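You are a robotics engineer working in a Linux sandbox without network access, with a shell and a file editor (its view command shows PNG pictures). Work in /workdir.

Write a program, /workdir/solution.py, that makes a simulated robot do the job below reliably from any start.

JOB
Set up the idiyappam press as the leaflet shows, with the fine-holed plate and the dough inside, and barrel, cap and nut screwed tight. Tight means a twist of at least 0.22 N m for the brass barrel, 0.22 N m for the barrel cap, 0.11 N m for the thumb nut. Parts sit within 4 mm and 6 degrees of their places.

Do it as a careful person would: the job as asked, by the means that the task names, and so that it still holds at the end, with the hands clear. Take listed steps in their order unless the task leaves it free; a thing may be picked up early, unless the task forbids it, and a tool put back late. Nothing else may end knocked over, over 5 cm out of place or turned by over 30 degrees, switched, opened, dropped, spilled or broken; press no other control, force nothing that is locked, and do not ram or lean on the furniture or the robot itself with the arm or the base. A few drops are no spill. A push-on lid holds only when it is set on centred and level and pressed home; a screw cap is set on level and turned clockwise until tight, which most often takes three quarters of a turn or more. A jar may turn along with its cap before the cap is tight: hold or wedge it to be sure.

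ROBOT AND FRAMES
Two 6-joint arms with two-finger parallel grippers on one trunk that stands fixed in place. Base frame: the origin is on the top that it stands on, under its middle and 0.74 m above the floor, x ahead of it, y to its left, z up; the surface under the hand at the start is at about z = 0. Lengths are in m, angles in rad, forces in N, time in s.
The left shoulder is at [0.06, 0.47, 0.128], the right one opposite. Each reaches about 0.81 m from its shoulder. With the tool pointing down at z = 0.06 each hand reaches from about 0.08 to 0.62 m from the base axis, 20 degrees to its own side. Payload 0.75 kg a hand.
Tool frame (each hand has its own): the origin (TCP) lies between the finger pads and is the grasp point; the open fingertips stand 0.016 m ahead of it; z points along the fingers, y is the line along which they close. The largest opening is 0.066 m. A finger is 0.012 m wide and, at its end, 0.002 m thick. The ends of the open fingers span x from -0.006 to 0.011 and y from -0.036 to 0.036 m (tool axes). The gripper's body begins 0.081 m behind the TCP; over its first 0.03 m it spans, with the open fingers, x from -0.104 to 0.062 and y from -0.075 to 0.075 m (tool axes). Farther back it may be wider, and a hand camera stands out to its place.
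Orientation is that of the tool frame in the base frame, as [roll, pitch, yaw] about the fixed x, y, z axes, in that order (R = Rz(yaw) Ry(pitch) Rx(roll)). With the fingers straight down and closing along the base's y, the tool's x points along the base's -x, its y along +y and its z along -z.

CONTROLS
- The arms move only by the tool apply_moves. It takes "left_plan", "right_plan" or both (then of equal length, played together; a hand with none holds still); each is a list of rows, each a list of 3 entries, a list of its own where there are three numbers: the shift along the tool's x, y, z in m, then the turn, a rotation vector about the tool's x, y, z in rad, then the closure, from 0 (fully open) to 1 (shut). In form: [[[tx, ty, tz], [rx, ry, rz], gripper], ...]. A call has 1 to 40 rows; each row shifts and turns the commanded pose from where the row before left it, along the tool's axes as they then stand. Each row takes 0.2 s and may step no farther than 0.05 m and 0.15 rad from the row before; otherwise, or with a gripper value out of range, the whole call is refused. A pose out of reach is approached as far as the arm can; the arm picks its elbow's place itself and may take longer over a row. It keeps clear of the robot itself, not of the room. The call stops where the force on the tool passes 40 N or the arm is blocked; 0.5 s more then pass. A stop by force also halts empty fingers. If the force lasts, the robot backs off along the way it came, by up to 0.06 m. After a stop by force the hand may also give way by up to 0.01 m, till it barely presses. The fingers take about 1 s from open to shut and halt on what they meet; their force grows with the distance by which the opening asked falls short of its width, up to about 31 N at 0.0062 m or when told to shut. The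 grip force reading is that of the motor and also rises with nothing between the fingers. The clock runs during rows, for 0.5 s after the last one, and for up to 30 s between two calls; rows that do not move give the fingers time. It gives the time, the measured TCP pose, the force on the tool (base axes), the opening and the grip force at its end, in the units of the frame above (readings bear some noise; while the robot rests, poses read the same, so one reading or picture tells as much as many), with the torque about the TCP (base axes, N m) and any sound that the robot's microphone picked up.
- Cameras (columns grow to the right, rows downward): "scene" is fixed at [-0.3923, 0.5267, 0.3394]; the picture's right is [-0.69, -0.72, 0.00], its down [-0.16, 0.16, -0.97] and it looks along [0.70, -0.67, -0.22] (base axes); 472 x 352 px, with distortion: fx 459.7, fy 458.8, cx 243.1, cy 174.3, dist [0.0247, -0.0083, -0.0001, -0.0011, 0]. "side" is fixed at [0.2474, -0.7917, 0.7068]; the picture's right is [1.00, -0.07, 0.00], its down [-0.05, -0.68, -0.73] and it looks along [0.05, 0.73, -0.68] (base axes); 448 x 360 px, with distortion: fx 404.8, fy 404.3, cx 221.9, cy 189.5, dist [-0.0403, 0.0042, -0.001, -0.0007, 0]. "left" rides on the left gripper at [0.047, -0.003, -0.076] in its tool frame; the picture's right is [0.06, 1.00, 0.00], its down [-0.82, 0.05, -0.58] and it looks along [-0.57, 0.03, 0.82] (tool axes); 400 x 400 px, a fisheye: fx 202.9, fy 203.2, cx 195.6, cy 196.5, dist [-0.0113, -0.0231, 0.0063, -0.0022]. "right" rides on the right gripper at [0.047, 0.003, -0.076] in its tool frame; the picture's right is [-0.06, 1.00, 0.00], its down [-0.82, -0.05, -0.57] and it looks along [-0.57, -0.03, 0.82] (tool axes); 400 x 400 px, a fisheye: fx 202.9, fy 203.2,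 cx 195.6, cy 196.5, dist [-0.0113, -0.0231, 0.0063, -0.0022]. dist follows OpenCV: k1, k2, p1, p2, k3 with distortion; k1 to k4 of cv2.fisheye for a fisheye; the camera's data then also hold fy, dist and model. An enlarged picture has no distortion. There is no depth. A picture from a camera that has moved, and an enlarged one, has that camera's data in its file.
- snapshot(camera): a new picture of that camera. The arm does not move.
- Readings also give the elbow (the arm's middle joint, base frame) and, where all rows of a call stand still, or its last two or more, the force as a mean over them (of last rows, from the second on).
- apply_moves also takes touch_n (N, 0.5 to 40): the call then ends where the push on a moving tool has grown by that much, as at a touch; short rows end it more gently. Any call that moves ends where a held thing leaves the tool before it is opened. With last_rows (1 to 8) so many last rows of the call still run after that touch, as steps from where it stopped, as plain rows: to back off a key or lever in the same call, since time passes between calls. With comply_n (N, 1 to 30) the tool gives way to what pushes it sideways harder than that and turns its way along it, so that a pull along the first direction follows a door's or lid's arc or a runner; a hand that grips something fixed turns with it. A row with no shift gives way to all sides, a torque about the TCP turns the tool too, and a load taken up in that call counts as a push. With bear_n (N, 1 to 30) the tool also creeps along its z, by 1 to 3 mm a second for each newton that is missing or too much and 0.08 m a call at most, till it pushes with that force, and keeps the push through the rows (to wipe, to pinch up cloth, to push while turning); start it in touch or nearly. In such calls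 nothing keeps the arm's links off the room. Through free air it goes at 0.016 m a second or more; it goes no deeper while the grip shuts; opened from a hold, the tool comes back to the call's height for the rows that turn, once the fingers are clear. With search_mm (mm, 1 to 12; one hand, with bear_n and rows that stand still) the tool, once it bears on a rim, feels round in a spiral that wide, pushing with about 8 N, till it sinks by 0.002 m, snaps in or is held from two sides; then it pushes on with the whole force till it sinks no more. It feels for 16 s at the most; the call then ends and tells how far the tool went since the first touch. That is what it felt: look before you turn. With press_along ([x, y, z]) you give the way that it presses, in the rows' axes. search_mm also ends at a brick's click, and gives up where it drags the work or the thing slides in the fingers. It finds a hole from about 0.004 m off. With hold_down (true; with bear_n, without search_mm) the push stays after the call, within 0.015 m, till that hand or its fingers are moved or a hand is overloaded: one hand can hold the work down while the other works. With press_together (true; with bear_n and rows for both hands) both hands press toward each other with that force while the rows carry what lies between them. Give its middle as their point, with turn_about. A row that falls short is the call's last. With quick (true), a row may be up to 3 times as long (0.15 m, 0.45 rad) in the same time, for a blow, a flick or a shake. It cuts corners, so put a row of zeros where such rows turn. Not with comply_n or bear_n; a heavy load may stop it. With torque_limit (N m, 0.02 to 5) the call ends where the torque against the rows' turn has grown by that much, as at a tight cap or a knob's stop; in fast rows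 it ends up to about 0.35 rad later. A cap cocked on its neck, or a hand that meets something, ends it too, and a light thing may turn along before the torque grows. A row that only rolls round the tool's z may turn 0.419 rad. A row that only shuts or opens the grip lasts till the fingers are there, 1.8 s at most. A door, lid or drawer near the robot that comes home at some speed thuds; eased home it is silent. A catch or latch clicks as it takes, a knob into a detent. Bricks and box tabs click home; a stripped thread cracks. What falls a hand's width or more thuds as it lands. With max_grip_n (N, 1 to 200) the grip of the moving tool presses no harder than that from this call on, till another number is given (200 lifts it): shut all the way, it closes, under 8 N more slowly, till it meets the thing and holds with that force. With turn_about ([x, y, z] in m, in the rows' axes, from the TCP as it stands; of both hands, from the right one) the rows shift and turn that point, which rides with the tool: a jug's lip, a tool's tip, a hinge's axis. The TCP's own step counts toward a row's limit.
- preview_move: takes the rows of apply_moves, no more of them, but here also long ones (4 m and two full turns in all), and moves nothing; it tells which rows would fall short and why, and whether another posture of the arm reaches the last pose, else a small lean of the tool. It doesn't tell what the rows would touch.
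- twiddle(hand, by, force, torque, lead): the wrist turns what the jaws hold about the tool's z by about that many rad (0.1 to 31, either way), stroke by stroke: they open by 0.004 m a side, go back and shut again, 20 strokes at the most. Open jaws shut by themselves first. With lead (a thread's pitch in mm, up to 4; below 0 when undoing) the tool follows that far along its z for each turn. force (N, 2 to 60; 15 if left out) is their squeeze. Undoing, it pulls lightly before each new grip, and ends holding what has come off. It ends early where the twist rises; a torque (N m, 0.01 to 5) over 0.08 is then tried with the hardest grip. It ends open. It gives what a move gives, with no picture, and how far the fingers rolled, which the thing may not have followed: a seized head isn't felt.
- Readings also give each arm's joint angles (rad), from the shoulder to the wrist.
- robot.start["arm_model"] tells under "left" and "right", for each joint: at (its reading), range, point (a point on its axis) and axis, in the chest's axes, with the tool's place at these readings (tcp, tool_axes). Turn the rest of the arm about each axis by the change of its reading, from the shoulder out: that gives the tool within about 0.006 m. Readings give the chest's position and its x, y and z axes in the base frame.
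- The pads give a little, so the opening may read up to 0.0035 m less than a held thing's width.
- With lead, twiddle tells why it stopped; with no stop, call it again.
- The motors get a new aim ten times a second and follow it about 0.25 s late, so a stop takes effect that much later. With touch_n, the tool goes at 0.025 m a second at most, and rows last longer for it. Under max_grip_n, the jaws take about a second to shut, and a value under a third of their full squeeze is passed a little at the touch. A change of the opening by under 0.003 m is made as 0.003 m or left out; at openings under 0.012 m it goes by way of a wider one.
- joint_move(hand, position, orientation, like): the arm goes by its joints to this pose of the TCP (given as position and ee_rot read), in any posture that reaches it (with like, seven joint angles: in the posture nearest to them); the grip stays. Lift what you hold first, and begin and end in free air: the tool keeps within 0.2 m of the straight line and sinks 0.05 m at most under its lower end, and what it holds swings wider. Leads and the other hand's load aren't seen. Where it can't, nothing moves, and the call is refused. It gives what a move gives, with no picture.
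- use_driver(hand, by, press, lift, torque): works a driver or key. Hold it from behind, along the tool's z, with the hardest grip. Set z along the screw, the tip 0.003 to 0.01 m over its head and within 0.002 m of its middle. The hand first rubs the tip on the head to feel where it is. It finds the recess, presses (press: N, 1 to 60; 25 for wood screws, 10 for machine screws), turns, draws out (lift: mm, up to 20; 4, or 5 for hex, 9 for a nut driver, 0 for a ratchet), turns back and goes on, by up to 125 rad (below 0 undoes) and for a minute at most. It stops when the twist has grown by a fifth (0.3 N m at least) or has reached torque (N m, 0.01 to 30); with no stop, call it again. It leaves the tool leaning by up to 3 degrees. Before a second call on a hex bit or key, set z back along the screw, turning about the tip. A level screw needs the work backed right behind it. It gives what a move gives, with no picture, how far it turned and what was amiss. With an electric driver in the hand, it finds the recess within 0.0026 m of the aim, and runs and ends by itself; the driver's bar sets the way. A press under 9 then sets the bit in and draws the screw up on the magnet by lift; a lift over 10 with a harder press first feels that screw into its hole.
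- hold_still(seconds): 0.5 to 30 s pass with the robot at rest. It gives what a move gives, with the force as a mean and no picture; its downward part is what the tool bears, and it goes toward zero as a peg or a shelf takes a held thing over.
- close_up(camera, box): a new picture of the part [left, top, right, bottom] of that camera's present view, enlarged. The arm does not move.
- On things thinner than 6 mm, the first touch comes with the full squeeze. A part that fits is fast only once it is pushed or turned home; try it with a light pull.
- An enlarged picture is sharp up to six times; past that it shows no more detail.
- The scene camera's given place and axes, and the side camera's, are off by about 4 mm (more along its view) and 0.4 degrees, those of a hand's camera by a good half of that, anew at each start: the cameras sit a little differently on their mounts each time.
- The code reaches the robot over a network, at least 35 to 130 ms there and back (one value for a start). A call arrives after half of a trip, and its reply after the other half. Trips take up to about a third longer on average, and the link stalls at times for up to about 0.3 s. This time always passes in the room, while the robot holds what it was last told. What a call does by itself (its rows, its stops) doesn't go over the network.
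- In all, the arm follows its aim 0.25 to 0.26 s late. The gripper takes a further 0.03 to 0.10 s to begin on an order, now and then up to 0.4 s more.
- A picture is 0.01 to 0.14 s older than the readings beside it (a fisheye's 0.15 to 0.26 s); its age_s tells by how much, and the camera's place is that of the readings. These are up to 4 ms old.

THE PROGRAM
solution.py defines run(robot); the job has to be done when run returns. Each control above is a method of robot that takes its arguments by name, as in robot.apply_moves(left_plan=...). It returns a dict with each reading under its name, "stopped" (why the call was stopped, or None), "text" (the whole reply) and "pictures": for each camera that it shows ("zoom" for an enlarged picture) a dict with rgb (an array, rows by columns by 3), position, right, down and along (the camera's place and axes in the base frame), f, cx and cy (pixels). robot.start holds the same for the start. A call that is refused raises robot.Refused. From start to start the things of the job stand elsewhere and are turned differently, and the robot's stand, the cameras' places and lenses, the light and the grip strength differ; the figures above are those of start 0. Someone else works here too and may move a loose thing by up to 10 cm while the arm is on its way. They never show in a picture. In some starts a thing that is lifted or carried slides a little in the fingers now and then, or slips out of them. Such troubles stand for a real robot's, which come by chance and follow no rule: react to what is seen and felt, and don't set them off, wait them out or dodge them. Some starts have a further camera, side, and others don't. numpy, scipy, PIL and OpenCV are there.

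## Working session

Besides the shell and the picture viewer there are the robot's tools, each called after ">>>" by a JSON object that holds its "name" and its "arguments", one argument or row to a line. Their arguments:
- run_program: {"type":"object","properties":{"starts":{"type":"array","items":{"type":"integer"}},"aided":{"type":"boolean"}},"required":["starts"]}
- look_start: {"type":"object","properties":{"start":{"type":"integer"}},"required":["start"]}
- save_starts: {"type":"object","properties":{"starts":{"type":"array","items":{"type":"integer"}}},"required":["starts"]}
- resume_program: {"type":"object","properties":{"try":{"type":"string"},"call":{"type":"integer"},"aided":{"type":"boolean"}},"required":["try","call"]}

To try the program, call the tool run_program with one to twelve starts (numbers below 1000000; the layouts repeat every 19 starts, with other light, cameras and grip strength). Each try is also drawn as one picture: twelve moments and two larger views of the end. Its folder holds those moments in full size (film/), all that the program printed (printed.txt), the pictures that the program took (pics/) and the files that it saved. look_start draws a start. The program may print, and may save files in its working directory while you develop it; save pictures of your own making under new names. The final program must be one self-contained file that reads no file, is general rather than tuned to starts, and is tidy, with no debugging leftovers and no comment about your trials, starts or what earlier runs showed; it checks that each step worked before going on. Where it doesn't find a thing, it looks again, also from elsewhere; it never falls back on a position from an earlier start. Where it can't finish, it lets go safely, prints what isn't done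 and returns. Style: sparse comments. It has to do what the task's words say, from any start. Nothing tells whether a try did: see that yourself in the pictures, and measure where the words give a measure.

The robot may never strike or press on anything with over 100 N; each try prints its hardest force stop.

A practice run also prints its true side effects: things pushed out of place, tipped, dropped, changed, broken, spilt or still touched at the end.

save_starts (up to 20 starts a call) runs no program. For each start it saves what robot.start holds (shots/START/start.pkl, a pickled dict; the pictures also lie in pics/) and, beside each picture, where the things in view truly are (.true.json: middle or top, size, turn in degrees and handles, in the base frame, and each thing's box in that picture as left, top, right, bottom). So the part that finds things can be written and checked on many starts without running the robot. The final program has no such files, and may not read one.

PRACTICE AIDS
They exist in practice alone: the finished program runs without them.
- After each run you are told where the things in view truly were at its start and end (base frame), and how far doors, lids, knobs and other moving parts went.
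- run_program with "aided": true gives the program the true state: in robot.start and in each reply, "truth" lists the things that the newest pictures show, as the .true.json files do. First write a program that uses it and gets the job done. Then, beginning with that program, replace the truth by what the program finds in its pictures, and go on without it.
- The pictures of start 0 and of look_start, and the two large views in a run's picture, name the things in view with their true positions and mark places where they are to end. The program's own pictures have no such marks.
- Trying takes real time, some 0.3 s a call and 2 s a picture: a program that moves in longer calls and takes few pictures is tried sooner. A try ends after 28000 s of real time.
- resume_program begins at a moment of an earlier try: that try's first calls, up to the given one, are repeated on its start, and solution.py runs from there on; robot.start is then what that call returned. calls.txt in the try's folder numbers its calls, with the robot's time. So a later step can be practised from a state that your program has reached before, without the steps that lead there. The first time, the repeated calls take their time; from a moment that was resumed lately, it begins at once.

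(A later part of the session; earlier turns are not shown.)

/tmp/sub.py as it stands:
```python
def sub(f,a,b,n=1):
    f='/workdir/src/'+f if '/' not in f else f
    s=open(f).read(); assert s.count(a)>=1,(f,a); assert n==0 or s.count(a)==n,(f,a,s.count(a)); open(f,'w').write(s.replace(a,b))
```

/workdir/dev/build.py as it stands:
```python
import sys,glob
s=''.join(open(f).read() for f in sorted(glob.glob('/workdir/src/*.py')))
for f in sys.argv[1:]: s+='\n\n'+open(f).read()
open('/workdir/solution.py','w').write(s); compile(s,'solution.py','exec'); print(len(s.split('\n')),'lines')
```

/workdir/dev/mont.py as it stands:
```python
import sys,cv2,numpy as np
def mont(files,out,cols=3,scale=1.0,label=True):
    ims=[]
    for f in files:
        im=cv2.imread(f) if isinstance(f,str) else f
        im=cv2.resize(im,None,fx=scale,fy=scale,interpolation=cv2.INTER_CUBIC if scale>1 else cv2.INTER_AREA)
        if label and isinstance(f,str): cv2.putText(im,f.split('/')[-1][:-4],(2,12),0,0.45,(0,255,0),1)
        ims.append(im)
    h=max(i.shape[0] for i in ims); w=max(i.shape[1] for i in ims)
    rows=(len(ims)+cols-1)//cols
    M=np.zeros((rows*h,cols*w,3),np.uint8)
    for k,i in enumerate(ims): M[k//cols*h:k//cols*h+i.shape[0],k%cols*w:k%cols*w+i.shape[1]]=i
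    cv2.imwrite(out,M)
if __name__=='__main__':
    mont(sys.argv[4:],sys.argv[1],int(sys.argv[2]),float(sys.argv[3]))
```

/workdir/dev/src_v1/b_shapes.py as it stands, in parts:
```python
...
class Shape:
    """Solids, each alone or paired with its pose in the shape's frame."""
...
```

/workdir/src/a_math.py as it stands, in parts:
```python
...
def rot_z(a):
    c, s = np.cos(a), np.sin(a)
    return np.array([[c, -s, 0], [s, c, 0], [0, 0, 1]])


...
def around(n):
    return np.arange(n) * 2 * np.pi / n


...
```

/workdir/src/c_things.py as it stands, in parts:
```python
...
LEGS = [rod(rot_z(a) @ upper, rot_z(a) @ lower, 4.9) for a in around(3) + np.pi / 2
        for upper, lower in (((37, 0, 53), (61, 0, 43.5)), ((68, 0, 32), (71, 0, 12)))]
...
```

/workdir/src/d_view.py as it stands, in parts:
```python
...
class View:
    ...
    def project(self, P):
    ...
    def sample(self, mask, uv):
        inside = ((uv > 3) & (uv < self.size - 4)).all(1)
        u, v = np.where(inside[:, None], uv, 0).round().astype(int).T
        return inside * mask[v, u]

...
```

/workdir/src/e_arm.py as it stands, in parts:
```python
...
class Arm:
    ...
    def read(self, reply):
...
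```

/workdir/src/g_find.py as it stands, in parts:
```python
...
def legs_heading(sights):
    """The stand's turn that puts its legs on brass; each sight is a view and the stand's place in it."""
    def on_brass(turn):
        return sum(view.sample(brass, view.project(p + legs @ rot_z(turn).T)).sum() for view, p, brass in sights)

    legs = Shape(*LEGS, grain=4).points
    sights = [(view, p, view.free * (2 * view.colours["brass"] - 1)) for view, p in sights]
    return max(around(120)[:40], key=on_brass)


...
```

```bash
cd /workdir; python3 - <<'E'
exec(open('/tmp/sub.py').read())
sub('g_find.py','''    def on_brass(turn):
        return sum(view.sample(brass, view.project(p + legs @ rot_z(turn).T)).sum() for view, p, brass in sights)

    legs = Shape(*LEGS, grain=4).points
    sights = [(view, p, view.free * (2 * view.colours["brass"] - 1)) for view, p in sights]
    return max(around(120)[:40], key=on_brass)
''','''    legs, turns, votes = Shape(*LEGS, grain=4).points, around(120)[:40], np.zeros(40)
    for view, place in sights:
        brass = view.free * (2 * view.colours["brass"] - 1)
        votes += [view.sample(brass, view.project(place + legs @ rot_z(turn).T)).sum() for turn in turns]
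    return turns[votes.argmax()]
''')
E
python3 dev/build.py dev/o_dev.py; head -30 dev/kin.py; (OMP_NUM_THREADS=1 nohup python3 dev/kin.py $(seq 0 18) > /tmp/kin.txt 2>&1 &)
```

```text
2160 lines
"""kinematic dry run of the whole job on the saved layouts"""
import sys; sys.path.insert(0,'/workdir/dev')
exec(open('/workdir/dev/off.py').read())
OUT=[]; MING={}
def setq(a,q):
    a.q=np.array(q); a.tool=a.tool_at(a.q)
    if a.load: a.load.T=a.tool@a.in_hand
def follow(a,path,rest=0,free=True):
    J.t+=0.2*len(path)+0.7; J.n+=1
    for q in path: setq(a,q)
def play(a,steps,**k):
    J.t+=0.2*len(steps)+0.7; J.n+=1
    T=a.tool
    for S in steps: T=T@S
    q=a.angles(T)
    if abs(q[5])>3: raise Trouble('roll limit')
    setq(a,q); return False
def roll(a,angle,step,pitch=0.0,push=0.0,**k):
    J.t+=0.2*abs(angle)/step+0.7; J.n+=1
    if 'torque_limit' in k and J.left<0: angle=0.2
    q=a.q.copy(); q[5]+=a.sign*angle
    if abs(q[5])>2.98: raise Trouble('roll limit')
    setq(a,q)
    if 'torque_limit' in k:
        J.left-=angle*pitch/2/np.pi
        if J.left<0: a.reply={'stopped':'torque'}; return True
    return False
def open_to(a,w,rest=0): a.width=min(w,OPENING)
Arm.follow,Arm.play,Arm.roll,Arm.open_to=follow,play,roll,open_to
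Arm.relax=lambda a:None
```

>>> {"name": "run_program", "arguments": {
  "starts": [57,21,41,64,28,32,35,46,110,71,80,69],
  "aided": true
}}

```text
start 57: the program ran to its end; ended at 901 s after 306 calls; force stops 0; side effects: none; picture: runs/076_start57/film.png
truly, at the start (base frame, m): press stand middle [0.288, -0.08, 0.036], turned -119.0 degrees; fine-holed plate middle [0.415, 0.178, 0.026], turned -92.0 degrees; dough roll middle [0.211, 0.284, 0.027], turned -58.0 degrees; brass plunger middle [0.253, -0.29, 0.053], turned 158.0 degrees; cross handle middle [0.438, -0.178, 0.008], turned -89.0 degrees; brass barrel middle [0.24, 0.124, 0.029], turned 37.0 degrees; barrel cap middle [0.287, -0.397, 0.012], turned 59.0 degrees; thumb nut middle [0.537, -0.312, 0.01], turned -102.0 degrees; slotted plate middle [0.413, 0.098, 0.026], turned -62.0 degrees; plate rest middle [0.415, 0.178, 0.011], turned -92.0 degrees; star plate middle [0.418, 0.258, 0.026], turned -92.0 degrees; leaflet middle [0.645, -0.022, 0.133], turned -84.0 degrees; steel saucer middle [0.211, 0.284, 0.006], turned -58.0 degrees
truly, at the end (base frame, m): press stand middle [0.288, -0.08, 0.036], turned -119.0 degrees; fine-holed plate middle [0.274, -0.107, 0.004], turned -12.0 degrees; dough roll middle [0.211, 0.284, 0.027], turned -58.0 degrees; brass plunger middle [0.253, -0.29, 0.053], turned 158.0 degrees; cross handle middle [0.438, -0.178, 0.008], turned -89.0 degrees; brass barrel middle [0.24, 0.124, 0.029], turned 37.0 degrees; barrel cap middle [0.287, -0.397, 0.012], turned 59.0 degrees; thumb nut middle [0.537, -0.312, 0.01], turned -102.0 degrees; steel saucer middle [0.211, 0.284, 0.006], turned -58.0 degrees; star plate middle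 [0.418, 0.258, 0.026], turned -92.0 degrees; plate rest middle [0.416, 0.178, 0.011], turned -92.0 degrees; steel canister middle [0.69, 0.52, 0.068], turned -76.0 degrees
Trouble: the left arm was stopped on its way.
Trouble: neither hand can take the fine-holed plate.
Trouble: neither hand can take the fine-holed plate.
Trouble: neither hand can take the fine-holed plate.
Trouble: neither hand can take the fine-holed plate.
left to do: ['fine-holed plate', 'barrel', 'dough', 'plunger', 'cap', 'handle', 'nut'] calls 306 t 900 cpu 157

start 21: the program ran to its end; ended at 1035 s after 668 calls; force stops 0; side effects: none; picture: runs/076_start21/film.png
truly, at the start (base frame, m): press stand middle [0.267, -0.09, 0.036], turned -107.0 degrees; fine-holed plate middle [0.407, 0.162, 0.026], turned -88.0 degrees; dough roll middle [0.198, 0.242, 0.027], turned -80.0 degrees; brass plunger middle [0.287, -0.439, 0.053], turned -50.0 degrees; cross handle middle [0.397, -0.256, 0.008], turned 31.0 degrees; brass barrel middle [0.212, 0.076, 0.029], turned -26.0 degrees; barrel cap middle [0.275, -0.251, 0.012], turned 115.0 degrees; thumb nut middle [0.464, -0.418, 0.01], turned 174.0 degrees; slotted plate middle [0.41, 0.082, 0.026], turned -58.0 degrees; plate rest middle [0.407, 0.162, 0.011], turned -88.0 degrees; star plate middle [0.405, 0.242, 0.026], turned -88.0 degrees; steel saucer middle [0.198, 0.242, 0.006], turned -80.0 degrees; leaflet middle [0.607, -0.139, 0.133], turned -91.0 degrees
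truly, at the end (base frame, m): press stand middle [0.267, -0.09, 0.036], turned -107.0 degrees; fine-holed plate middle [0.267, -0.09, 0.072], turned -91.0 degrees; dough roll middle [0.267, -0.09, 0.098], turned 37.0 degrees; brass plunger middle [0.267, -0.09, 0.173], turned -136.0 degrees; cross handle middle [0.267, -0.09, 0.207], turned -47.0 degrees; brass barrel middle [0.267, -0.09, 0.1], turned 136.0 degrees; barrel cap middle [0.267, -0.09, 0.14], turned -92.0 degrees; thumb nut middle [0.267, -0.09, 0.224], turned -164.0 degrees; star plate middle [0.405, 0.241, 0.026], turned -88.0 degrees; steel saucer middle [0.198, 0.242, 0.006], turned -80.0 degrees; steel canister middle [0.64, 0.47, 0.068], turned -76.0 degrees; plate rest middle [0.407, 0.162, 0.011], turned -88.0 degrees
Trouble: the plunger has slipped out of the fingers.
left to do: [] calls 668 t 1035 cpu 75

start 41: the program ran to its end; ended at 1172 s after 782 calls; force stops 0; side effects: none; picture: runs/076_start41/film.png
truly, at the start (base frame, m): press stand middle [0.181, 0.004, 0.036], turned 160.0 degrees; fine-holed plate middle [0.308, 0.287, 0.026], turned -88.0 degrees; dough roll middle [0.16, 0.316, 0.027], turned -105.0 degrees; brass plunger middle [0.048, -0.143, 0.053], turned 7.0 degrees; cross handle middle [0.183, -0.25, 0.008], turned 179.0 degrees; brass barrel middle [0.361, 0.04, 0.029], turned -74.0 degrees; barrel cap middle [0.454, -0.296, 0.012], turned 75.0 degrees; thumb nut middle [0.128, -0.158, 0.01], turned -92.0 degrees; slotted plate middle [0.31, 0.207, 0.026], turned -58.0 degrees; leaflet middle [0.563, 0.057, 0.133], turned -90.0 degrees; plate rest middle [0.308, 0.287, 0.011], turned -88.0 degrees; star plate middle [0.305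, 0.367, 0.026], turned -88.0 degrees; steel saucer middle [0.16, 0.316, 0.006], turned -105.0 degrees
truly, at the end (base frame, m): press stand middle [0.185, 0.014, 0.036], turned 160.0 degrees; fine-holed plate middle [0.186, 0.014, 0.072], turned 15.0 degrees; dough roll middle [0.184, 0.013, 0.098], turned -28.0 degrees; brass plunger middle [0.185, 0.014, 0.173], turned 132.0 degrees; cross handle middle [0.184, 0.014, 0.207], turned 40.0 degrees; brass barrel middle [0.185, 0.014, 0.1], turned 138.0 degrees; barrel cap middle [0.185, 0.014, 0.14], turned -32.0 degrees; thumb nut middle [0.185, 0.014, 0.224], turned -44.0 degrees; star plate middle [0.305, 0.367, 0.026], turned -88.0 degrees; plate rest middle [0.308, 0.287, 0.011], turned -88.0 degrees; steel saucer middle [0.16, 0.316, 0.006], turned -105.0 degrees; steel canister middle [0.59, 0.62, 0.068], turned -76.0 degrees; slotted plate middle [0.31, 0.207, 0.026], turned -58.0 degrees
Trouble: the cap is not where it was.
left to do: [] calls 782 t 1172 cpu 126

start 64: the program ran to its end; ended at 1337 s after 783 calls; force stops 0; side effects: none; picture: runs/076_start64/film.png
truly, at the start (base frame, m): press stand middle [0.159, -0.055, 0.036], turned -97.0 degrees; fine-holed plate middle [0.319, 0.229, 0.026], turned -90.0 degrees; dough roll middle [0.175, 0.282, 0.027], turned -60.0 degrees; brass plunger middle [0.226, -0.235, 0.053], turned -1.0 degrees; cross handle middle [0.315, -0.368, 0.008], turned -18.0 degrees; brass barrel middle [0.166, 0.106, 0.029], turned 108.0 degrees; barrel cap middle [0.12, -0.225, 0.012], turned -154.0 degrees; thumb nut middle [0.301, 0.024, 0.01], turned -8.0 degrees; slotted plate middle [0.319, 0.149, 0.026], turned -60.0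 degrees; plate rest middle [0.319, 0.229, 0.011], turned -90.0 degrees; leaflet middle [0.53, -0.175, 0.133], turned -95.0 degrees; star plate middle [0.32, 0.309, 0.026], turned -90.0 degrees; steel saucer middle [0.175, 0.282, 0.006], turned -60.0 degrees
truly, at the end (base frame, m): press stand middle [0.183, -0.063, 0.036], turned -97.0 degrees; fine-holed plate middle [0.183, -0.064, 0.072], turned -55.0 degrees; dough roll middle [0.182, -0.062, 0.098], turned 11.0 degrees; brass plunger middle [0.183, -0.063, 0.173], turned -98.0 degrees; cross handle middle [0.183, -0.063, 0.207], turned 82.0 degrees; brass barrel middle [0.183, -0.063, 0.1], turned -132.0 degrees; barrel cap middle [0.183, -0.063, 0.14], turned 44.0 degrees; thumb nut middle [0.183, -0.063, 0.224], turned -170.0 degrees; star plate middle [0.32, 0.309, 0.026], turned -90.0 degrees; steel canister middle [0.59, 0.52, 0.068], turned -76.0 degrees; steel saucer middle [0.175, 0.282, 0.006], turned -60.0 degrees; plate rest middle [0.319, 0.229, 0.011], turned -90.0 degrees; slotted plate middle [0.319, 0.149, 0.026], turned -60.0 degrees; leaflet middle [0.53, -0.175, 0.133], turned -95.0 degrees
Trouble: the left arm was stopped on its way.
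Trouble: the dough is not seen between the fingers.
left to do: [] calls 783 t 1337 cpu 139

start 28: the program ran to its end; ended at 1076 s after 694 calls; force stops 0; side effects: none; picture: runs/076_start28/film.png
truly, at the start (base frame, m): press stand middle [0.162, 0.047, 0.036], turned -76.0 degrees; fine-holed plate middle [0.409, 0.255, 0.026], turned -84.0 degrees; dough roll middle [0.287, 0.21, 0.027], turned -91.0 degrees; brass plunger middle [0.459, -0.371, 0.053], turned -97.0 degrees; cross handle middle [0.295, -0.099, 0.008], turned 2.0 degrees; brass barrel middle [0.341, -0.018, 0.029], turned -50.0 degrees; barrel cap middle [0.203, -0.221, 0.012], turned 19.0 degrees; thumb nut middle [0.349, -0.409, 0.01], turned -14.0 degrees; slotted plate middle [0.418, 0.176, 0.026], turned -54.0 degrees; steel saucer middle [0.287, 0.21, 0.006], turned -91.0 degrees; plate rest middle [0.409, 0.255, 0.011], turned -84.0 degrees; star plate middle [0.4, 0.335, 0.026], turned -84.0 degrees; leaflet middle [0.596, -0.093, 0.133], turned -87.0 degrees
truly, at the end (base frame, m): press stand middle [0.187, 0.063, 0.036], turned -74.0 degrees; fine-holed plate middle [0.187, 0.062, 0.072], turned -61.0 degrees; dough roll middle [0.188, 0.062, 0.098], turned -37.0 degrees; brass plunger middle [0.186, 0.063, 0.173], turned -73.0 degrees; cross handle middle [0.186, 0.063, 0.207], turned 106.0 degrees; brass barrel middle [0.187, 0.063, 0.1], turned 135.0 degrees; barrel cap middle [0.187, 0.063, 0.14], turned -85.0 degrees; thumb nut middle [0.186, 0.063, 0.224], turned -127.0 degrees; star plate middle [0.4, 0.335, 0.026], turned -84.0 degrees; plate rest middle [0.409, 0.255, 0.011], turned -84.0 degrees; steel saucer middle [0.287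, 0.21, 0.006], turned -91.0 degrees; steel canister middle [0.64, 0.57, 0.068], turned -76.0 degrees; slotted plate middle [0.418, 0.176, 0.026], turned -54.0 degrees
left to do: [] calls 694 t 1076 cpu 80

start 32: the program ran to its end; ended at 962 s after 657 calls; force stops 0; side effects: none; picture: runs/076_start32/film.png
truly, at the start (base frame, m): press stand middle [0.258, -0.046, 0.036], turned -74.0 degrees; fine-holed plate middle [0.429, 0.246, 0.026], turned -101.0 degrees; dough roll middle [0.242, 0.265, 0.027], turned -88.0 degrees; brass plunger middle [0.264, -0.483, 0.053], turned -143.0 degrees; cross handle middle [0.251, -0.258, 0.008], turned 27.0 degrees; brass barrel middle [0.317, 0.143, 0.029], turned 3.0 degrees; barrel cap middle [0.439, -0.116, 0.012], turned 104.0 degrees; thumb nut middle [0.321, -0.351, 0.01], turned 44.0 degrees; slotted plate middle [0.413, 0.167, 0.026], turned -71.0 degrees; plate rest middle [0.429, 0.246, 0.011], turned -101.0 degrees; steel saucer middle [0.242, 0.265, 0.006], turned -88.0 degrees; star plate middle [0.445, 0.324, 0.026], turned -101.0 degrees; leaflet middle [0.648, -0.165, 0.133], turned -91.0 degrees
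truly, at the end (base frame, m): press stand middle [0.258, -0.046, 0.036], turned -74.0 degrees; fine-holed plate middle [0.258, -0.046, 0.072], turned 61.0 degrees; dough roll middle [0.259, -0.044, 0.098], turned 112.0 degrees; brass plunger middle [0.257, -0.046, 0.173], turned -166.0 degrees; cross handle middle [0.257, -0.046, 0.207], turned 106.0 degrees; brass barrel middle [0.258, -0.046, 0.1], turned -119.0 degrees; barrel cap middle [0.258, -0.046, 0.14], turned -105.0 degrees; thumb nut middle [0.257, -0.046, 0.224], turned 176.0 degrees; star plate middle [0.445, 0.324, 0.026], turned -101.0 degrees; steel saucer middle [0.242, 0.265, 0.006], turned -88.0 degrees; plate rest middle [0.429, 0.246, 0.011], turned -101.0 degrees; slotted plate middle [0.413, 0.167, 0.026], turned -71.0 degrees; steel canister middle [0.69, 0.52, 0.068], turned -76.0 degrees
left to do: [] calls 657 t 962 cpu 72

start 35: the program ran to its end; ended at 1369 s after 680 calls; force stops 0; side effects: none; picture: runs/076_start35/film.png
truly, at the start (base frame, m): press stand middle [0.326, -0.054, 0.036], turned 3.0 degrees; fine-holed plate middle [0.446, 0.208, 0.026], turned -81.0 degrees; dough roll middle [0.246, 0.287, 0.027], turned -100.0 degrees; brass plunger middle [0.393, -0.31, 0.053], turned 36.0 degrees; cross handle middle [0.118, -0.108, 0.008], turned -78.0 degrees; brass barrel middle [0.25, 0.134, 0.029], turned 35.0 degrees; barrel cap middle [0.253, -0.395, 0.012], turned 25.0 degrees; thumb nut middle [0.403, -0.181, 0.01], turned -147.0 degrees; slotted plate middle [0.459, 0.129, 0.026], turned -51.0 degrees; plate rest middle [0.446, 0.208, 0.011], turned -81.0 degrees; star plate middle [0.433, 0.287, 0.026], turned -81.0 degrees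; steel saucer middle [0.246, 0.287, 0.006], turned -100.0 degrees; leaflet middle [0.612, -0.13, 0.133], turned -90.0 degrees
truly, at the end (base frame, m): press stand middle [0.317, -0.069, 0.036], turned 5.0 degrees; fine-holed plate middle [0.316, -0.069, 0.072], turned -76.0 degrees; dough roll middle [0.318, -0.068, 0.099], turned -41.0 degrees; brass plunger middle [0.316, -0.069, 0.173], turned -30.0 degrees; cross handle middle [0.118, -0.108, 0.008], turned -78.0 degrees; brass barrel middle [0.317, -0.069, 0.1], turned -99.0 degrees; barrel cap middle [0.317, -0.069, 0.14], turned 85.0 degrees; thumb nut middle [0.403, -0.181, 0.01], turned -147.0 degrees; steel saucer middle [0.246, 0.287, 0.006], turned -100.0 degrees; star plate middle [0.433, 0.287, 0.026], turned -81.0 degrees; plate rest middle [0.446, 0.208, 0.011], turned -81.0 degrees; steel canister middle [0.69, 0.52, 0.068], turned -76.0 degrees
Trouble: the left arm was stopped on its way.
Trouble: the handle is not to be seen.
Trouble: the handle is not to be seen.
Trouble: the handle is not to be seen.
Trouble: the handle is not to be seen.
Trouble: the handle is not to be seen.
left to do: ['handle', 'nut'] calls 680 t 1369 cpu 94

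start 46: the program ran to its end; ended at 1296 s after 800 calls; force stops 0; side effects: none; picture: runs/076_start46/film.png
truly, at the start (base frame, m): press stand middle [0.276, 0.011, 0.036], turned -102.0 degrees; fine-holed plate middle [0.406, 0.279, 0.026], turned -93.0 degrees; dough roll middle [0.265, 0.39, 0.027], turned -75.0 degrees; brass plunger middle [0.426, -0.113, 0.053], turned -34.0 degrees; cross handle middle [0.213, -0.331, 0.008], turned -32.0 degrees; brass barrel middle [0.162, 0.207, 0.029], turned 140.0 degrees; barrel cap middle [0.221, -0.139, 0.012], turned -87.0 degrees; thumb nut middle [0.361, -0.241, 0.01], turned 86.0 degrees; slotted plate middle [0.401, 0.2, 0.026], turned -63.0 degrees; plate rest middle [0.406, 0.279, 0.011], turned -93.0 degrees; star plate middle [0.41, 0.359, 0.026], turned -93.0 degrees; leaflet middle [0.615, 0.097, 0.133], turned -94.0 degrees; steel saucer middle [0.265, 0.39, 0.006], turned -75.0 degrees
truly, at the end (base frame, m): press stand middle [0.197, 0.03, 0.036], turned -99.0 degrees; fine-holed plate middle [0.197, 0.03, 0.072], turned 0.0 degrees; dough roll middle [0.198, 0.03, 0.098], turned -39.0 degrees; brass plunger middle [0.196, 0.031, 0.173], turned 142.0 degrees; cross handle middle [0.197, 0.03, 0.207], turned 140.0 degrees; brass barrel middle [0.197, 0.03, 0.1], turned -141.0 degrees; barrel cap middle [0.197, 0.03, 0.14], turned -103.0 degrees; thumb nut middle [0.196, 0.031, 0.224], turned 44.0 degrees; steel saucer middle [0.265, 0.39, 0.006], turned -75.0 degrees; star plate middle [0.41, 0.359, 0.026], turned -93.0 degrees; plate rest middle [0.406, 0.279, 0.011], turned -93.0 degrees; slotted plate middle [0.401, 0.2, 0.026], turned -63.0 degrees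; steel canister middle [0.69, 0.62, 0.068], turned -76.0 degrees
Trouble: the stand is not where it was.
Trouble: the left arm cannot go straight to its place.
left to do: [] calls 800 t 1296 cpu 109

start 110: the program ran to its end; ended at 1062 s after 721 calls; force stops 0; side effects: none; picture: runs/076_start110/film.png
truly, at the start (base frame, m): press stand middle [0.186, -0.031, 0.036], turned 105.0 degrees; fine-holed plate middle [0.292, 0.232, 0.026], turned -105.0 degrees; dough roll middle [0.102, 0.309, 0.027], turned -110.0 degrees; brass plunger middle [0.185, -0.215, 0.053], turned 26.0 degrees; cross handle middle [0.258, -0.302, 0.008], turned 99.0 degrees; brass barrel middle [0.125, 0.122, 0.029], turned -6.0 degrees; barrel cap middle [0.08, -0.259, 0.012], turned -73.0 degrees; thumb nut middle [-0.006, -0.356, 0.01], turned 56.0 degrees; slotted plate middle [0.272, 0.154, 0.026], turned -75.0 degrees; leaflet middle [0.494, -0.085, 0.133], turned -92.0 degrees; plate rest middle [0.292, 0.232, 0.011], turned -105.0 degrees; star plate middle [0.313, 0.309, 0.026], turned -105.0 degrees; steel saucer middle [0.102, 0.309, 0.006], turned -110.0 degrees
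truly, at the end (base frame, m): press stand middle [0.186, -0.031, 0.036], turned 104.0 degrees; fine-holed plate middle [0.186, -0.03, 0.072], turned -60.0 degrees; dough roll middle [0.188, -0.03, 0.098], turned -19.0 degrees; brass plunger middle [0.187, -0.031, 0.173], turned 43.0 degrees; cross handle middle [0.186, -0.03, 0.206], turned -136.0 degrees; brass barrel middle [0.186, -0.031, 0.1], turned -136.0 degrees; barrel cap middle [0.186, -0.031, 0.14], turned 137.0 degrees; thumb nut middle [0.187, -0.03, 0.224], turned -45.0 degrees; star plate middle [0.313, 0.309, 0.026], turned -105.0 degrees; plate rest middle [0.292, 0.232, 0.011], turned -105.0 degrees; steel saucer middle [0.102, 0.309, 0.006], turned -110.0 degrees; slotted plate middle [0.272, 0.154, 0.026], turned -75.0 degrees
left to do: [] calls 721 t 1062 cpu 124

start 71: the program ran to its end; ended at 1277 s after 827 calls; force stops 0; side effects: none; picture: runs/076_start71/film.png
truly, at the start (base frame, m): press stand middle [0.287, 0.013, 0.036], turned 94.0 degrees; fine-holed plate middle [0.464, 0.237, 0.026], turned -83.0 degrees; dough roll middle [0.272, 0.248, 0.027], turned -72.0 degrees; brass plunger middle [0.439, -0.252, 0.053], turned 102.0 degrees; cross handle middle [0.435, -0.354, 0.008], turned -155.0 degrees; brass barrel middle [0.405, 0.472, 0.029], turned 75.0 degrees; barrel cap middle [0.279, -0.21, 0.012], turned -177.0 degrees; thumb nut middle [0.252, -0.389, 0.01], turned -164.0 degrees; slotted plate middle [0.473, 0.157, 0.026], turned -53.0 degrees; steel saucer middle [0.272, 0.248, 0.006], turned -72.0 degrees; plate rest middle [0.464, 0.237, 0.011], turned -83.0 degrees; star plate middle [0.454, 0.316, 0.026], turned -83.0 degrees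; leaflet middle [0.657, -0.039, 0.133], turned -91.0 degrees
truly, at the end (base frame, m): press stand middle [0.284, 0.047, 0.036], turned 89.0 degrees; fine-holed plate middle [0.284, 0.047, 0.072], turned 3.0 degrees; dough roll middle [0.284, 0.048, 0.099], turned 12.0 degrees; brass plunger middle [0.284, 0.047, 0.174], turned 89.0 degrees; cross handle middle [0.284, 0.047, 0.207], turned -91.0 degrees; brass barrel middle [0.284, 0.047, 0.1], turned -117.0 degrees; barrel cap middle [0.284, 0.047, 0.14], turned 51.0 degrees; thumb nut middle [0.284, 0.047, 0.224], turned 68.0 degrees; star plate middle [0.454, 0.316, 0.026], turned -83.0 degrees; steel saucer middle [0.272, 0.249, 0.006], turned -72.0 degrees; plate rest middle [0.464, 0.237, 0.011], turned -83.0 degrees; steel canister middle [0.69, 0.62, 0.068], turned -76.0 degrees; slotted plate middle [0.473, 0.157, 0.026], turned -53.0 degrees
Trouble: the right arm was stopped on its way.
left to do: [] calls 827 t 1277 cpu 117

start 80: the program ran to its end; ended at 1136 s after 774 calls; force stops 0; side effects: none; picture: runs/076_start80/film.png
truly, at the start (base frame, m): press stand middle [0.234, 0.031, 0.036], turned 131.0 degrees; fine-holed plate middle [0.366, 0.3, 0.026], turned -93.0 degrees; dough roll middle [0.246, 0.365, 0.027], turned -91.0 degrees; brass plunger middle [0.121, -0.147, 0.053], turned 55.0 degrees; cross handle middle [0.186, -0.241, 0.008], turned -150.0 degrees; brass barrel middle [0.073, 0.209, 0.04], turned -71.0 degrees; barrel cap middle [0.366, -0.195, 0.012], turned 124.0 degrees; thumb nut middle [0.085, -0.069, 0.01], turned 110.0 degrees; slotted plate middle [0.361, 0.22, 0.026], turned -63.0 degrees; plate rest middle [0.366, 0.3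, 0.011], turned -93.0 degrees; leaflet middle [0.546, -0.04, 0.133], turned -94.0 degrees; star plate middle [0.37, 0.38, 0.026], turned -93.0 degrees; steel saucer middle [0.246, 0.365, 0.006], turned -91.0 degrees
truly, at the end (base frame, m): press stand middle [0.234, 0.031, 0.036], turned 131.0 degrees; fine-holed plate middle [0.235, 0.031, 0.072], turned -30.0 degrees; dough roll middle [0.234, 0.03, 0.099], turned -103.0 degrees; brass plunger middle [0.233, 0.031, 0.173], turned 43.0 degrees; cross handle middle [0.234, 0.031, 0.207], turned -48.0 degrees; brass barrel middle [0.234, 0.031, 0.1], turned 169.0 degrees; barrel cap middle [0.234, 0.031, 0.14], turned -127.0 degrees; thumb nut middle [0.234, 0.031, 0.224], turned 64.0 degrees; star plate middle [0.37, 0.38, 0.026], turned -93.0 degrees; steel saucer middle [0.246, 0.365, 0.006], turned -91.0 degrees; plate rest middle [0.366, 0.3, 0.011], turned -93.0 degrees; steel canister middle [0.59, 0.62, 0.068], turned -76.0 degrees; slotted plate middle [0.361, 0.22, 0.026], turned -63.0 degrees
Trouble: the right arm was stopped on its way.
left to do: [] calls 774 t 1136 cpu 117

start 69: the program ran to its end; ended at 1058 s after 666 calls; force stops 0; side effects: none; picture: runs/076_start69/film.png
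truly, at the start (base frame, m): press stand middle [0.258, -0.102, 0.036], turned 91.0 degrees; fine-holed plate middle [0.327, 0.138, 0.026], turned -86.0 degrees; dough roll middle [0.081, 0.272, 0.027], turned -108.0 degrees; brass plunger middle [0.191, -0.254, 0.053], turned -81.0 degrees; cross handle middle [0.331, -0.227, 0.008], turned 175.0 degrees; brass barrel middle [0.181, 0.082, 0.029], turned 9.0 degrees; barrel cap middle [0.36, -0.338, 0.012], turned 42.0 degrees; thumb nut middle [0.098, -0.281, 0.01], turned -91.0 degrees; steel canister middle [0.59, 0.52, 0.068], turned -76.0 degrees; leaflet middle [0.534, -0.151, 0.133], turned -87.0 degrees; star plate middle [0.32, 0.217, 0.026], turned -86.0 degrees; slotted plate middle [0.333, 0.058, 0.026], turned -56.0 degrees; plate rest middle [0.327, 0.138, 0.011], turned -86.0 degrees
truly, at the end (base frame, m): press stand middle [0.258, -0.102, 0.036], turned 91.0 degrees; fine-holed plate middle [0.258, -0.102, 0.072], turned -59.0 degrees; dough roll middle [0.259, -0.103, 0.098], turned -4.0 degrees; brass plunger middle [0.258, -0.102, 0.173], turned -90.0 degrees; cross handle middle [0.258, -0.102, 0.207], turned -89.0 degrees; brass barrel middle [0.258, -0.102, 0.1], turned -105.0 degrees; barrel cap middle [0.258, -0.102, 0.14], turned -138.0 degrees; thumb nut middle [0.258, -0.102, 0.224], turned 48.0 degrees; steel canister middle [0.59, 0.52, 0.068], turned -76.0 degrees; star plate middle [0.32, 0.217, 0.026], turned -86.0 degrees; steel saucer middle [0.081, 0.272, 0.006], turned -108.0 degrees; plate rest middle [0.327, 0.138, 0.011], turned -86.0 degrees
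left to do: [] calls 666 t 1058 cpu 76
```

```bash
cd /workdir; cat /tmp/kin.txt | cut -c1-200; for s in 57 64 35 71 80; do echo "## $s"; grep -B7 -m1 "x the .* arm was stopped" runs/076_start$s/log.txt | cut -c1-420 | sed 's/  */ /g'; done
```

```text
Traceback (most recent call last):
  File "/workdir/dev/kin.py", line 64, in <module>
    OUT.append(p.name[:4]+':'); J.mount(p)
                                ~~~~~~~^^^
  File "/workdir/src/j_job.py", line 499, in mount
    self.put_on(self.fetch(part), part)
    ~~~~~~~~~~~^^^^^^^^^^^^^^^^^^^^^^^^
  File "/workdir/src/j_job.py", line 358, in put_on
    if self.insert(arm, part, T):
       ~~~~~~~~~~~^^^^^^^^^^^^^^
  File "/workdir/src/j_job.py", line 333, in insert
    return self.set_nut_on(arm, T) if part is self.kit.nut else self.lower(arm, T, 0 if part.rim else 1.5 * MM)
           ~~~~~~~~~~~~~~~^^^^^^^^
  File "/workdir/src/j_job.py", line 316, in set_nut_on
    before = self.handle_height(arm)
  File "/workdir/src/j_job.py", line 311, in handle_height
    fit = best_fit([view], handle.shape, handle.T, ASKEW, self.hiders(handle))
  File "/workdir/src/d_view.py", line 164, in best_fit
    fit = Fit(views, shape, nudge(guess, step + np.zeros(6)), spread, hiders, blurs, axes)
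  File "/workdir/src/d_view.py", line 126, in __init__
    found = [edges for edges in (self.edges(view, shape, hiders, blur) for view in views) if edges]
                                ^^^^^^^^^^^^^^^^^^^^^^^^^^^^^^^^^^^^^^^^^^^^^^^^^^^^^^^^^
  File "/workdir/src/d_view.py", line 126, in <genexpr>
    found = [edges for edges in (self.edges(view, shape, hiders, blur) for view in views) if edges]
                                 ~~~~~~~~~~^^^^^^^^^^^^^^^^^^^^^^^^^^^
  File "/workdir/src/d_view.py", line 145, in edges
    X, tangents, weights = view.visible_edges(shape, self.T, hiders)
                           ^^^^^^^^^^^^^^^^^^
AttributeError: 'NoneType' object has no attribute 'visible_edges'
## 57
 66 136 fit fine-ho q0.80 d [ 0.1 0.1 -0.4 -0. 0.1 -0.1] at [416.8 178. 20.7] L0.3 err [ 1.9 0.1 -1.3]
 68 137 fit fine-ho q0.80 d [ 0.1 0.1 0.4 -0. -0.1 0.2] at [416.9 178.1 21.1] L0.3 err [ 1.9 0.2 -0.9]
 68 137 close_on left fine-ho
 69 139 -> close_on w45.0
 71 140 fit fine-ho q0.81 d [ 0.3 0.4 -0.6 -0.1 0. 0.2] at [415.3 180.3 57.6] L0.7 err [ 1.3 1.3 -1.4]
 71 140 put_on left fine-ho
 72 145 !! left joints allow a turn about the tool's z of: [2.967, -2.967] | stopped in row 16 (left hand): the held thing left the tool; the commanded pose is now the measured one
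 72 145 x the left arm was stopped on its way
## 64
 88 167 fit fine-ho q0.73 d [-0.1 0.3 0.3 0. -0. 0. ] at [322.9 228. 21.6] L0.0 err [ 3.9 -1. -0.4]
 90 169 fit fine-ho q0.66 d [ 0.4 0.1 0. -0. 0. -0. ] at [323.4 228. 21.7] L0.0 err [ 4.4 -0.9 -0.3]
 90 169 close_on left fine-ho
 91 171 -> close_on w45.1
 93 172 fit fine-ho q0.73 d [-0. -0. -0.1 0. 0.2 -0.2] at [323.9 228.8 58.8] L0.4 err [ 3.9 -0.2 -0.2]
 93 172 put_on left fine-ho
 94 178 !! left joints allow a turn about the tool's z of: [4.189, -1.745] | heard: thud | stopped in row 20 (left hand): the held thing left the tool; the commanded pose is now the measured one
 94 178 x the left arm was stopped on its way
## 35
 104 238 pick left fine-ho [ 1 0 20]L165
 108 248 fit fine-ho q0.77 d [ 0.2 -0.3 0. 0.1 -0. -0.1] at [443.3 211.5 22.4] L0.3 err [-2.7 3.5 0.4]
 110 250 fit fine-ho q0.79 d [ 0.1 0. 0.4 -0.1 -0.1 -0.1] at [443.4 211.5 22.8] L0.1 err [-2.6 3.5 0.8]
 112 251 fit fine-ho q0.79 d [-0.1 -0. -0.1 -0.1 -0.1 -0.1] at [443.2 211.5 22.7] L0.1 err [-2.8 3.5 0.7]
 113 252 close_on left fine-ho
 114 254 -> close_on w44.8
 115 256 !! left joints allow a turn about the tool's z of: [1.92, -4.014] | stopped in row 5 (left hand): the held thing left the tool; the commanded pose is now the measured one
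 115 256 x the left arm was stopped on its way
## 71
 454 724 fit handle q0.76 d [-0.1 0. 0.1 -0. 0.1 0.1] at [ 427.8 -357.6 -0.5] L0.1 err [-7.1 -3.5 -0.5]
 456 726 fit handle q0.79 d [-0.2 -0.2 -0.2 -0. 0.1 -0.1] at [ 427.6 -357.8 -0.7] L0.2 err [-7.3 -3.8 -0.7]
 457 727 close_on right handle
 458 728 -> close_on w23.2
 460 730 fit handle q0.72 d [ 0.2 0.3 -0.1 -0.1 0.1 -0.1] at [ 426.4 -358.7 38. ] L0.5 err [-6.5 -2.7 -1. ]
 460 730 put_down right [400 40 0]L0 [-6 0 19]L165
 461 732 !! right joints allow a turn about the tool's z of: [3.142, -2.967] | stopped in row 5 (right hand): the held thing left the tool; the commanded pose is now the measured one
 461 732 x the right arm was stopped on its way
## 80
 391 564 pick right handle [ 0 0 20]L180
 396 578 fit handle q0.78 d [ 0. -1.6 0.4 -0.2 0. -0.3] at [ 185.5 -242. 0.4] L0.2 err [-0.5 -1. 0.4]
 398 580 fit handle q0.81 d [ 0.1 -0. -0.1 -0.1 0. 0. ] at [ 185.6 -242.1 0.3] L0.3 err [-0.4 -1. 0.3]
 400 581 fit handle q0.81 d [-0.1 0. -0.2 -0. -0.1 -0.1] at [ 185.5 -242. 0.1] L0.3 err [-0.5 -1. 0.1]
 401 582 close_on right handle
 402 584 -> close_on w23.2
 403 585 !! right joints allow a turn about the tool's z of: [2.443, -3.491] | stopped in row 5 (right hand): the held thing left the tool; the commanded pose is now the measured one
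 403 585 x the right arm was stopped on its way
```

```bash
cd /workdir; grep "take_stock\|search\|spot\|^ *[0-9]* *[0-9]* *fit handle" runs/076_start35/log.txt | cut -c1-230 | sed 's/  */ /g' | head -40; cat dev/off.py; sed -n 30,80p dev/kin.py
```

```text
 2 2 take_stock None
 80 192 search (.,.,.,.) handle
 81 210 spot [-0.1 0.14 0.03] views 0
 81 210 -> search handle NONE None true [0.118, -0.108, 0.008] yaw -78.0 tilt 0
 85 215 -> take_stock stand [0 2 1] fine-ho [-3 4 0] barrel [-3 2 0] dough [-4 1 0] plunger [2 4 0] cap [4 1 0] handle NONE nut [ 3 3 -1] leaflet [ 2 6 -1] plate r [-3 4 -5] saucer [-4 1 -1] spare p [429 291 27] sp
 122 263 take_stock fine-ho
 164 380 search (.,.,.,.) fine-ho
 164 380 -> search fine-ho [-16 81 0] [429 290 22]L0 true [0.445, 0.209, 0.026] yaw -80.0 tilt 0
 164 380 search (.,.,.,.) handle
 165 395 spot [-0.1 0.14 0.02] views 0
 165 395 -> search handle NONE None true [0.118, -0.108, 0.008] yaw -78.0 tilt 0
 169 401 -> take_stock stand [0 2 1] fine-ho [-3 4 1] barrel [-2 1 0] dough [-4 1 0] plunger [ 2 4 -1] cap [3 1 0] handle NONE nut [ 3 2 -1] leaflet [ 2 6 -1] plate r [-3 3 -5] saucer [-5 1 -1] spare p [429 291 26]
 490 836 take_stock handle
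 533 955 search (.,.,.,.) handle
 534 966 spot [-0.1 0.12 0.03] views 0
 534 966 -> search handle NONE None true [0.118, -0.108, 0.008] yaw -78.0 tilt 0
 534 966 -> take_stock stand [-1 1 0] fine-ho [0 0 0] barrel [-1 1 0] dough [ 0 -1 -2] plunger [0 1 1] cap [0 1 1] handle NONE nut [ 3 2 -1] leaflet [ 2 6 -1] plate r [-4 3 -5] saucer [-4 0 -1] spare p [457 132 26] sp
 538 973 take_stock handle
 580 1086 search (.,.,.,.) handle
 581 1097 spot [-0.1 0.14 0.03] views 0
 581 1097 -> search handle NONE None true [0.118, -0.108, 0.008] yaw -78.0 tilt 0
 581 1097 -> take_stock stand [0 1 1] fine-ho [0 1 0] barrel [-1 1 0] dough [ 0 0 -2] plunger [0 1 1] cap [0 1 1] handle NONE nut [ 3 3 -1] leaflet [ 2 6 -1] plate r [-3 3 -5] saucer [-4 0 -1] spare p [457 132 26] spare
 585 1104 take_stock handle
 627 1217 search (.,.,.,.) handle
 628 1227 spot [-0.1 0.14 0.03] views 0
 628 1227 -> search handle NONE None true [0.118, -0.108, 0.008] yaw -78.0 tilt 0
 628 1227 -> take_stock stand [-1 1 1] fine-ho [0 0 0] barrel [-1 1 0] dough [ 0 -1 -2] plunger [0 1 1] cap [-1 1 1] handle NONE nut [ 3 3 -1] leaflet [ 2 6 -1] plate r [-4 3 -5] saucer [-4 0 -1] spare p [457 132 26]
 632 1234 take_stock handle
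 674 1348 search (.,.,.,.) handle
 675 1358 spot [-0.1 0.15 0.03] views 0
 675 1358 -> search handle NONE None true [0.118, -0.108, 0.008] yaw -78.0 tilt 0
 675 1358 -> take_stock stand [-1 1 1] fine-ho [0 1 0] barrel [-1 1 0] dough [-1 0 -2] plunger [-1 1 1] cap [-1 1 1] handle NONE nut [ 3 3 -1] leaflet [ 2 6 -1] plate r [-4 3 -5] saucer [-4 0 -1] spare p [457 132 
import sys,glob,pickle,json,time; sys.path.insert(0,'/workdir/dev')
for _f in sorted(glob.glob('/workdir/src/*.py')): exec(compile(open(_f).read(),_f,'exec'))
from mont import mont
np.set_printoptions(suppress=True,linewidth=200,precision=2)
SURVEYS=['010_start19']+sorted(f.split('/')[-1] for f in glob.glob('/workdir/runs/011_*'))
def pic(run,p): return dict(p,rgb=cv2.imread(f'/workdir/runs/{run}/pics/'+p['file'])[:,:,::-1].copy())
class Fake:
    def __init__(s,run):
        s.log=pickle.load(open(f'/workdir/runs/{run}/log.pkl','rb')); s.start=dict(s.log[0][2]); s.start['pictures']={c:pic(run,p) for c,p in s.start['pictures'].items()}
def survey(run):
    rb=Fake(run); A={h:Arm(rb,h) for h in('left','right')}; rec,truth=pickle.load(open(f'/workdir/runs/{run}/rec.pkl','rb')); V={}
    for h,kind,q,w,p in rec:
        a=A[h]; a.q=q; a.width=w; V.setdefault(kind,[]).append(View(pic(run,list(p.values())[0]),a))
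    return rb,A,V,truth
def true_pose(t):
    T=pose(t['centre'],rot_z(t['yaw']*DEG)@rot_y((t.get('tilt') or 0)*DEG)); return T@pose((0,0,-t['size'][2]/2))
def draw(v,items,k=2,mask=True):
    im=v.rgb[:,:,::-1].copy()
    if mask:
        e=cv2.morphologyEx(v.free.astype(np.uint8),cv2.MORPH_GRADIENT,np.ones((2,2),np.uint8))>0; im[e]=(0,200,0)
    im=cv2.resize(im,None,fx=k,fy=k,interpolation=cv2.INTER_CUBIC)
    for shape,T in items:
        X=v.visible_edges(shape,T,[])[0]
        for u in v.project(apply(T,X)):
            u=np.round((u+0.5)*k-0.5).astype(int); im[u[1],u[0]]=(255,0,255); im[u[1],u[0]+1]=(255,255,0)
    return im
class Dummy:
    def __init__(s,start): s.start=start
def load(run,ck,want=lambda n,kind:True):
    """views of a dev run, by call number"""
    s=pickle.load(open('/workdir/runs/'+ck,'rb')); log=pickle.load(open(f'/workdir/runs/{run}/log.pkl','rb')); A={}
    for d in s['arms']:
        a=Arm.__new__(Arm); a.__dict__.update(d); a.load=None; A[d['side']]=a
    V={}
    for n,k,r in log:
        for h,a in A.items():
            if h+'_position' in r: a.read(r)
        if n in('close_up','snapshot') and want(r['call'],n): V[r['call']]=View(pic(run,list(r['pictures'].values())[0]),A[k['camera']])
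    K=Kit()
    for t,T in zip(K.things,s['T']): t.T=T
    return V,K,A,log
NM={'stand':'press stand','plate rest':'plate rest','barrel':'brass barrel','cap':'barrel cap','plunger':'brass plunger','nut':'thumb nut','handle':'cross handle','dough':'dough roll','fine-holed plate':'fine-holed plate','leaflet':'leaflet','saucer':'steel saucer'}
def layout(s):
    T={}
    for f in glob.glob(f'/workdir/shots/{s}/pics/*.true.json'):
        for t in json.load(open(f))['things']: T[t['name']]=t
    if s==10: T=pickle.load(open('/workdir/runs/011_start29/rec.pkl','rb'))[1]
    J=Job(Dummy(pickle.load(open(f'/workdir/shots/{s}/start.pkl','rb')))); K=J.kit
    for t in K.things:
        if t.name in NM: t.T=true_pose(T[NM[t.name]])
    for t,n in zip(K.spares,('slotted plate','star plate')): t.T=true_pose(T[n])
    for a in J.arms: a.q=a.reach(pose((0.3,-0.5*a.sign,0.25),DOWN)); a.tool=a.tool_at(a.q)
    return J
def note(*a): pass
def topview(J,extra=(),k=600):
    im=np.full((int(0.85*k),int(1.2*k),3),255,np.uint8); px=lambda p:(int((0.6-p[1])*k),int((0.75-p[0])*k))
    for t in J.known():
        for p in apply(t.T,t.shape.points): cv2.circle(im,px(p),1,(0,140,200) if t.colour=='brass' else (90,90,90),-1)
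    for a in J.arms:
        cv2.circle(im,px(a.shoulder),5,(0,0,0),-1); cv2.circle(im,px(a.shoulder),int(0.5*k),(200,200,200),1)
    for p,c in extra: cv2.circle(im,px(p),3,c,-1)
    return im
def job_at(ck):
    s=pickle.load(open('/workdir/runs/'+ck,'rb')); J=Job(Dummy(pickle.load(open('/workdir/shots/0/start.pkl','rb')))); K=J.kit
    for t,T in zip(K.things,s['T']): t.T=T
    J.fitted=[K.things[i] for i in s['fitted']]
    for a,d in zip(J.arms,s['arms']): a.__dict__.update(d); a.load=None if d['load'] is None else K.things[d['load']]
    return J
def job_at(ck):
    s=pickle.load(open('/workdir/runs/'+ck,'rb')); J=Job(Dummy(pickle.load(open('/workdir/shots/0/start.pkl','rb')))); K=J.kit
    for t,T in zip(K.things,s['T']): t.T=T
    for k,v in s['lists'].items(): setattr(J,k,[K.things[i] for i in v])
    for a,d in zip(J.arms,s['arms']): a.__dict__.update(d); a.load=None if d['load'] is None else K.things[d['load']]
    return J
Arm.relax=lambda a:None
def close_on(J,arm,part): arm.width=part.width
Job.is_on_stem=lambda J,a:True; Arm.learn=lambda *a:None; Job.close_on=close_on; Job.look_at=lambda J,*a:True; Job.look_in_hand=lambda J,a:True
Arm.is_allowed=lambda a,P:True; Arm.close_up=lambda *a:None
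def find(J,v,t): t.T=shifted(t.T,[0.058,0.047,0]); return True
Job.find=find
_t=Job.tighten
def tighten(J,part): J.left=part.rise; _t(J,part)
Job.tighten=tighten
_n=next_hop
def next_hop(part,*a,**k):
    r=_n(part,*a,**k)
    if r is None: OUT.append('RAKE'); return r
    arm,G,stop=r; OUT.append(f'{arm.side[0]}{round(np.arccos(np.clip(-G[2,2],-1,1))/DEG)}'+('' if stop is None else f'>({stop[0][0,3]:.2f},{stop[0][1,3]:.2f},{lean(stop[0])/DEG:.0f})')); return r
_s=Job.screw_against
def screw_against(J,arm,limit,held,guide,way,G):
    T=pose(guide.T[:3,3],rot_z(way))@G; h=arm.mate
    OUT.append(f'[{held.name[:4]} {way/DEG:.0f} cam{T[2,0]:+.0f} sl{-T[2,2]:.2f} st{strain(h.reach(T,0)):.1f}]'); return _s(J,arm,limit,held,guide,way,G)
Job.screw_against=screw_against; Job.look_round=lambda J,*a:True
_r=Arm.roll
def roll2(a,angle,step,*x,**k):
    if step==0.08: J.kit.handle.T=J.kit.handle.T@spin(-angle); OUT.append(f'turn{angle/DEG:.0f}')
    return _r(a,angle,step,*x,**k)
Arm.roll=roll2
_h=Job.hover
def hover(J,arm,part):
    R,look=_h(J,arm,part); seat=J.seat(part); mouth=0.025*circle(1,0.3)+np.r_[seat[:2,3],J.top()]
    OUT.append(f'v{arm.sight(arm.reach(look,0),mouth):.1f}'); return R,look
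Job.hover=hover
for s in map(int,sys.argv[1:]):
    J=layout(s); J.t=J.n=0; OUT.clear(); t0=time.time(); S=J.kit.stand.T
    for a in J.arms: a.width=OPENING
    try:
        for p in J.kit.parts:
            OUT.append(p.name[:4]+':'); J.mount(p)
        OUT.append('handle %.0f'%(wrap(heading(J.kit.handle.T[:,0])-heading(J.kit.stand.T[:,0]),np.pi/3)/DEG))
    except Trouble as e: OUT.append('TROUBLE '+str(e))
    print(s,f'moved {apart(S,J.kit.stand.T)*1e3:.0f} t{J.t:.0f} n{J.n} cpu{time.time()-t0:.0f}',' '.join(OUT),flush=True)
```

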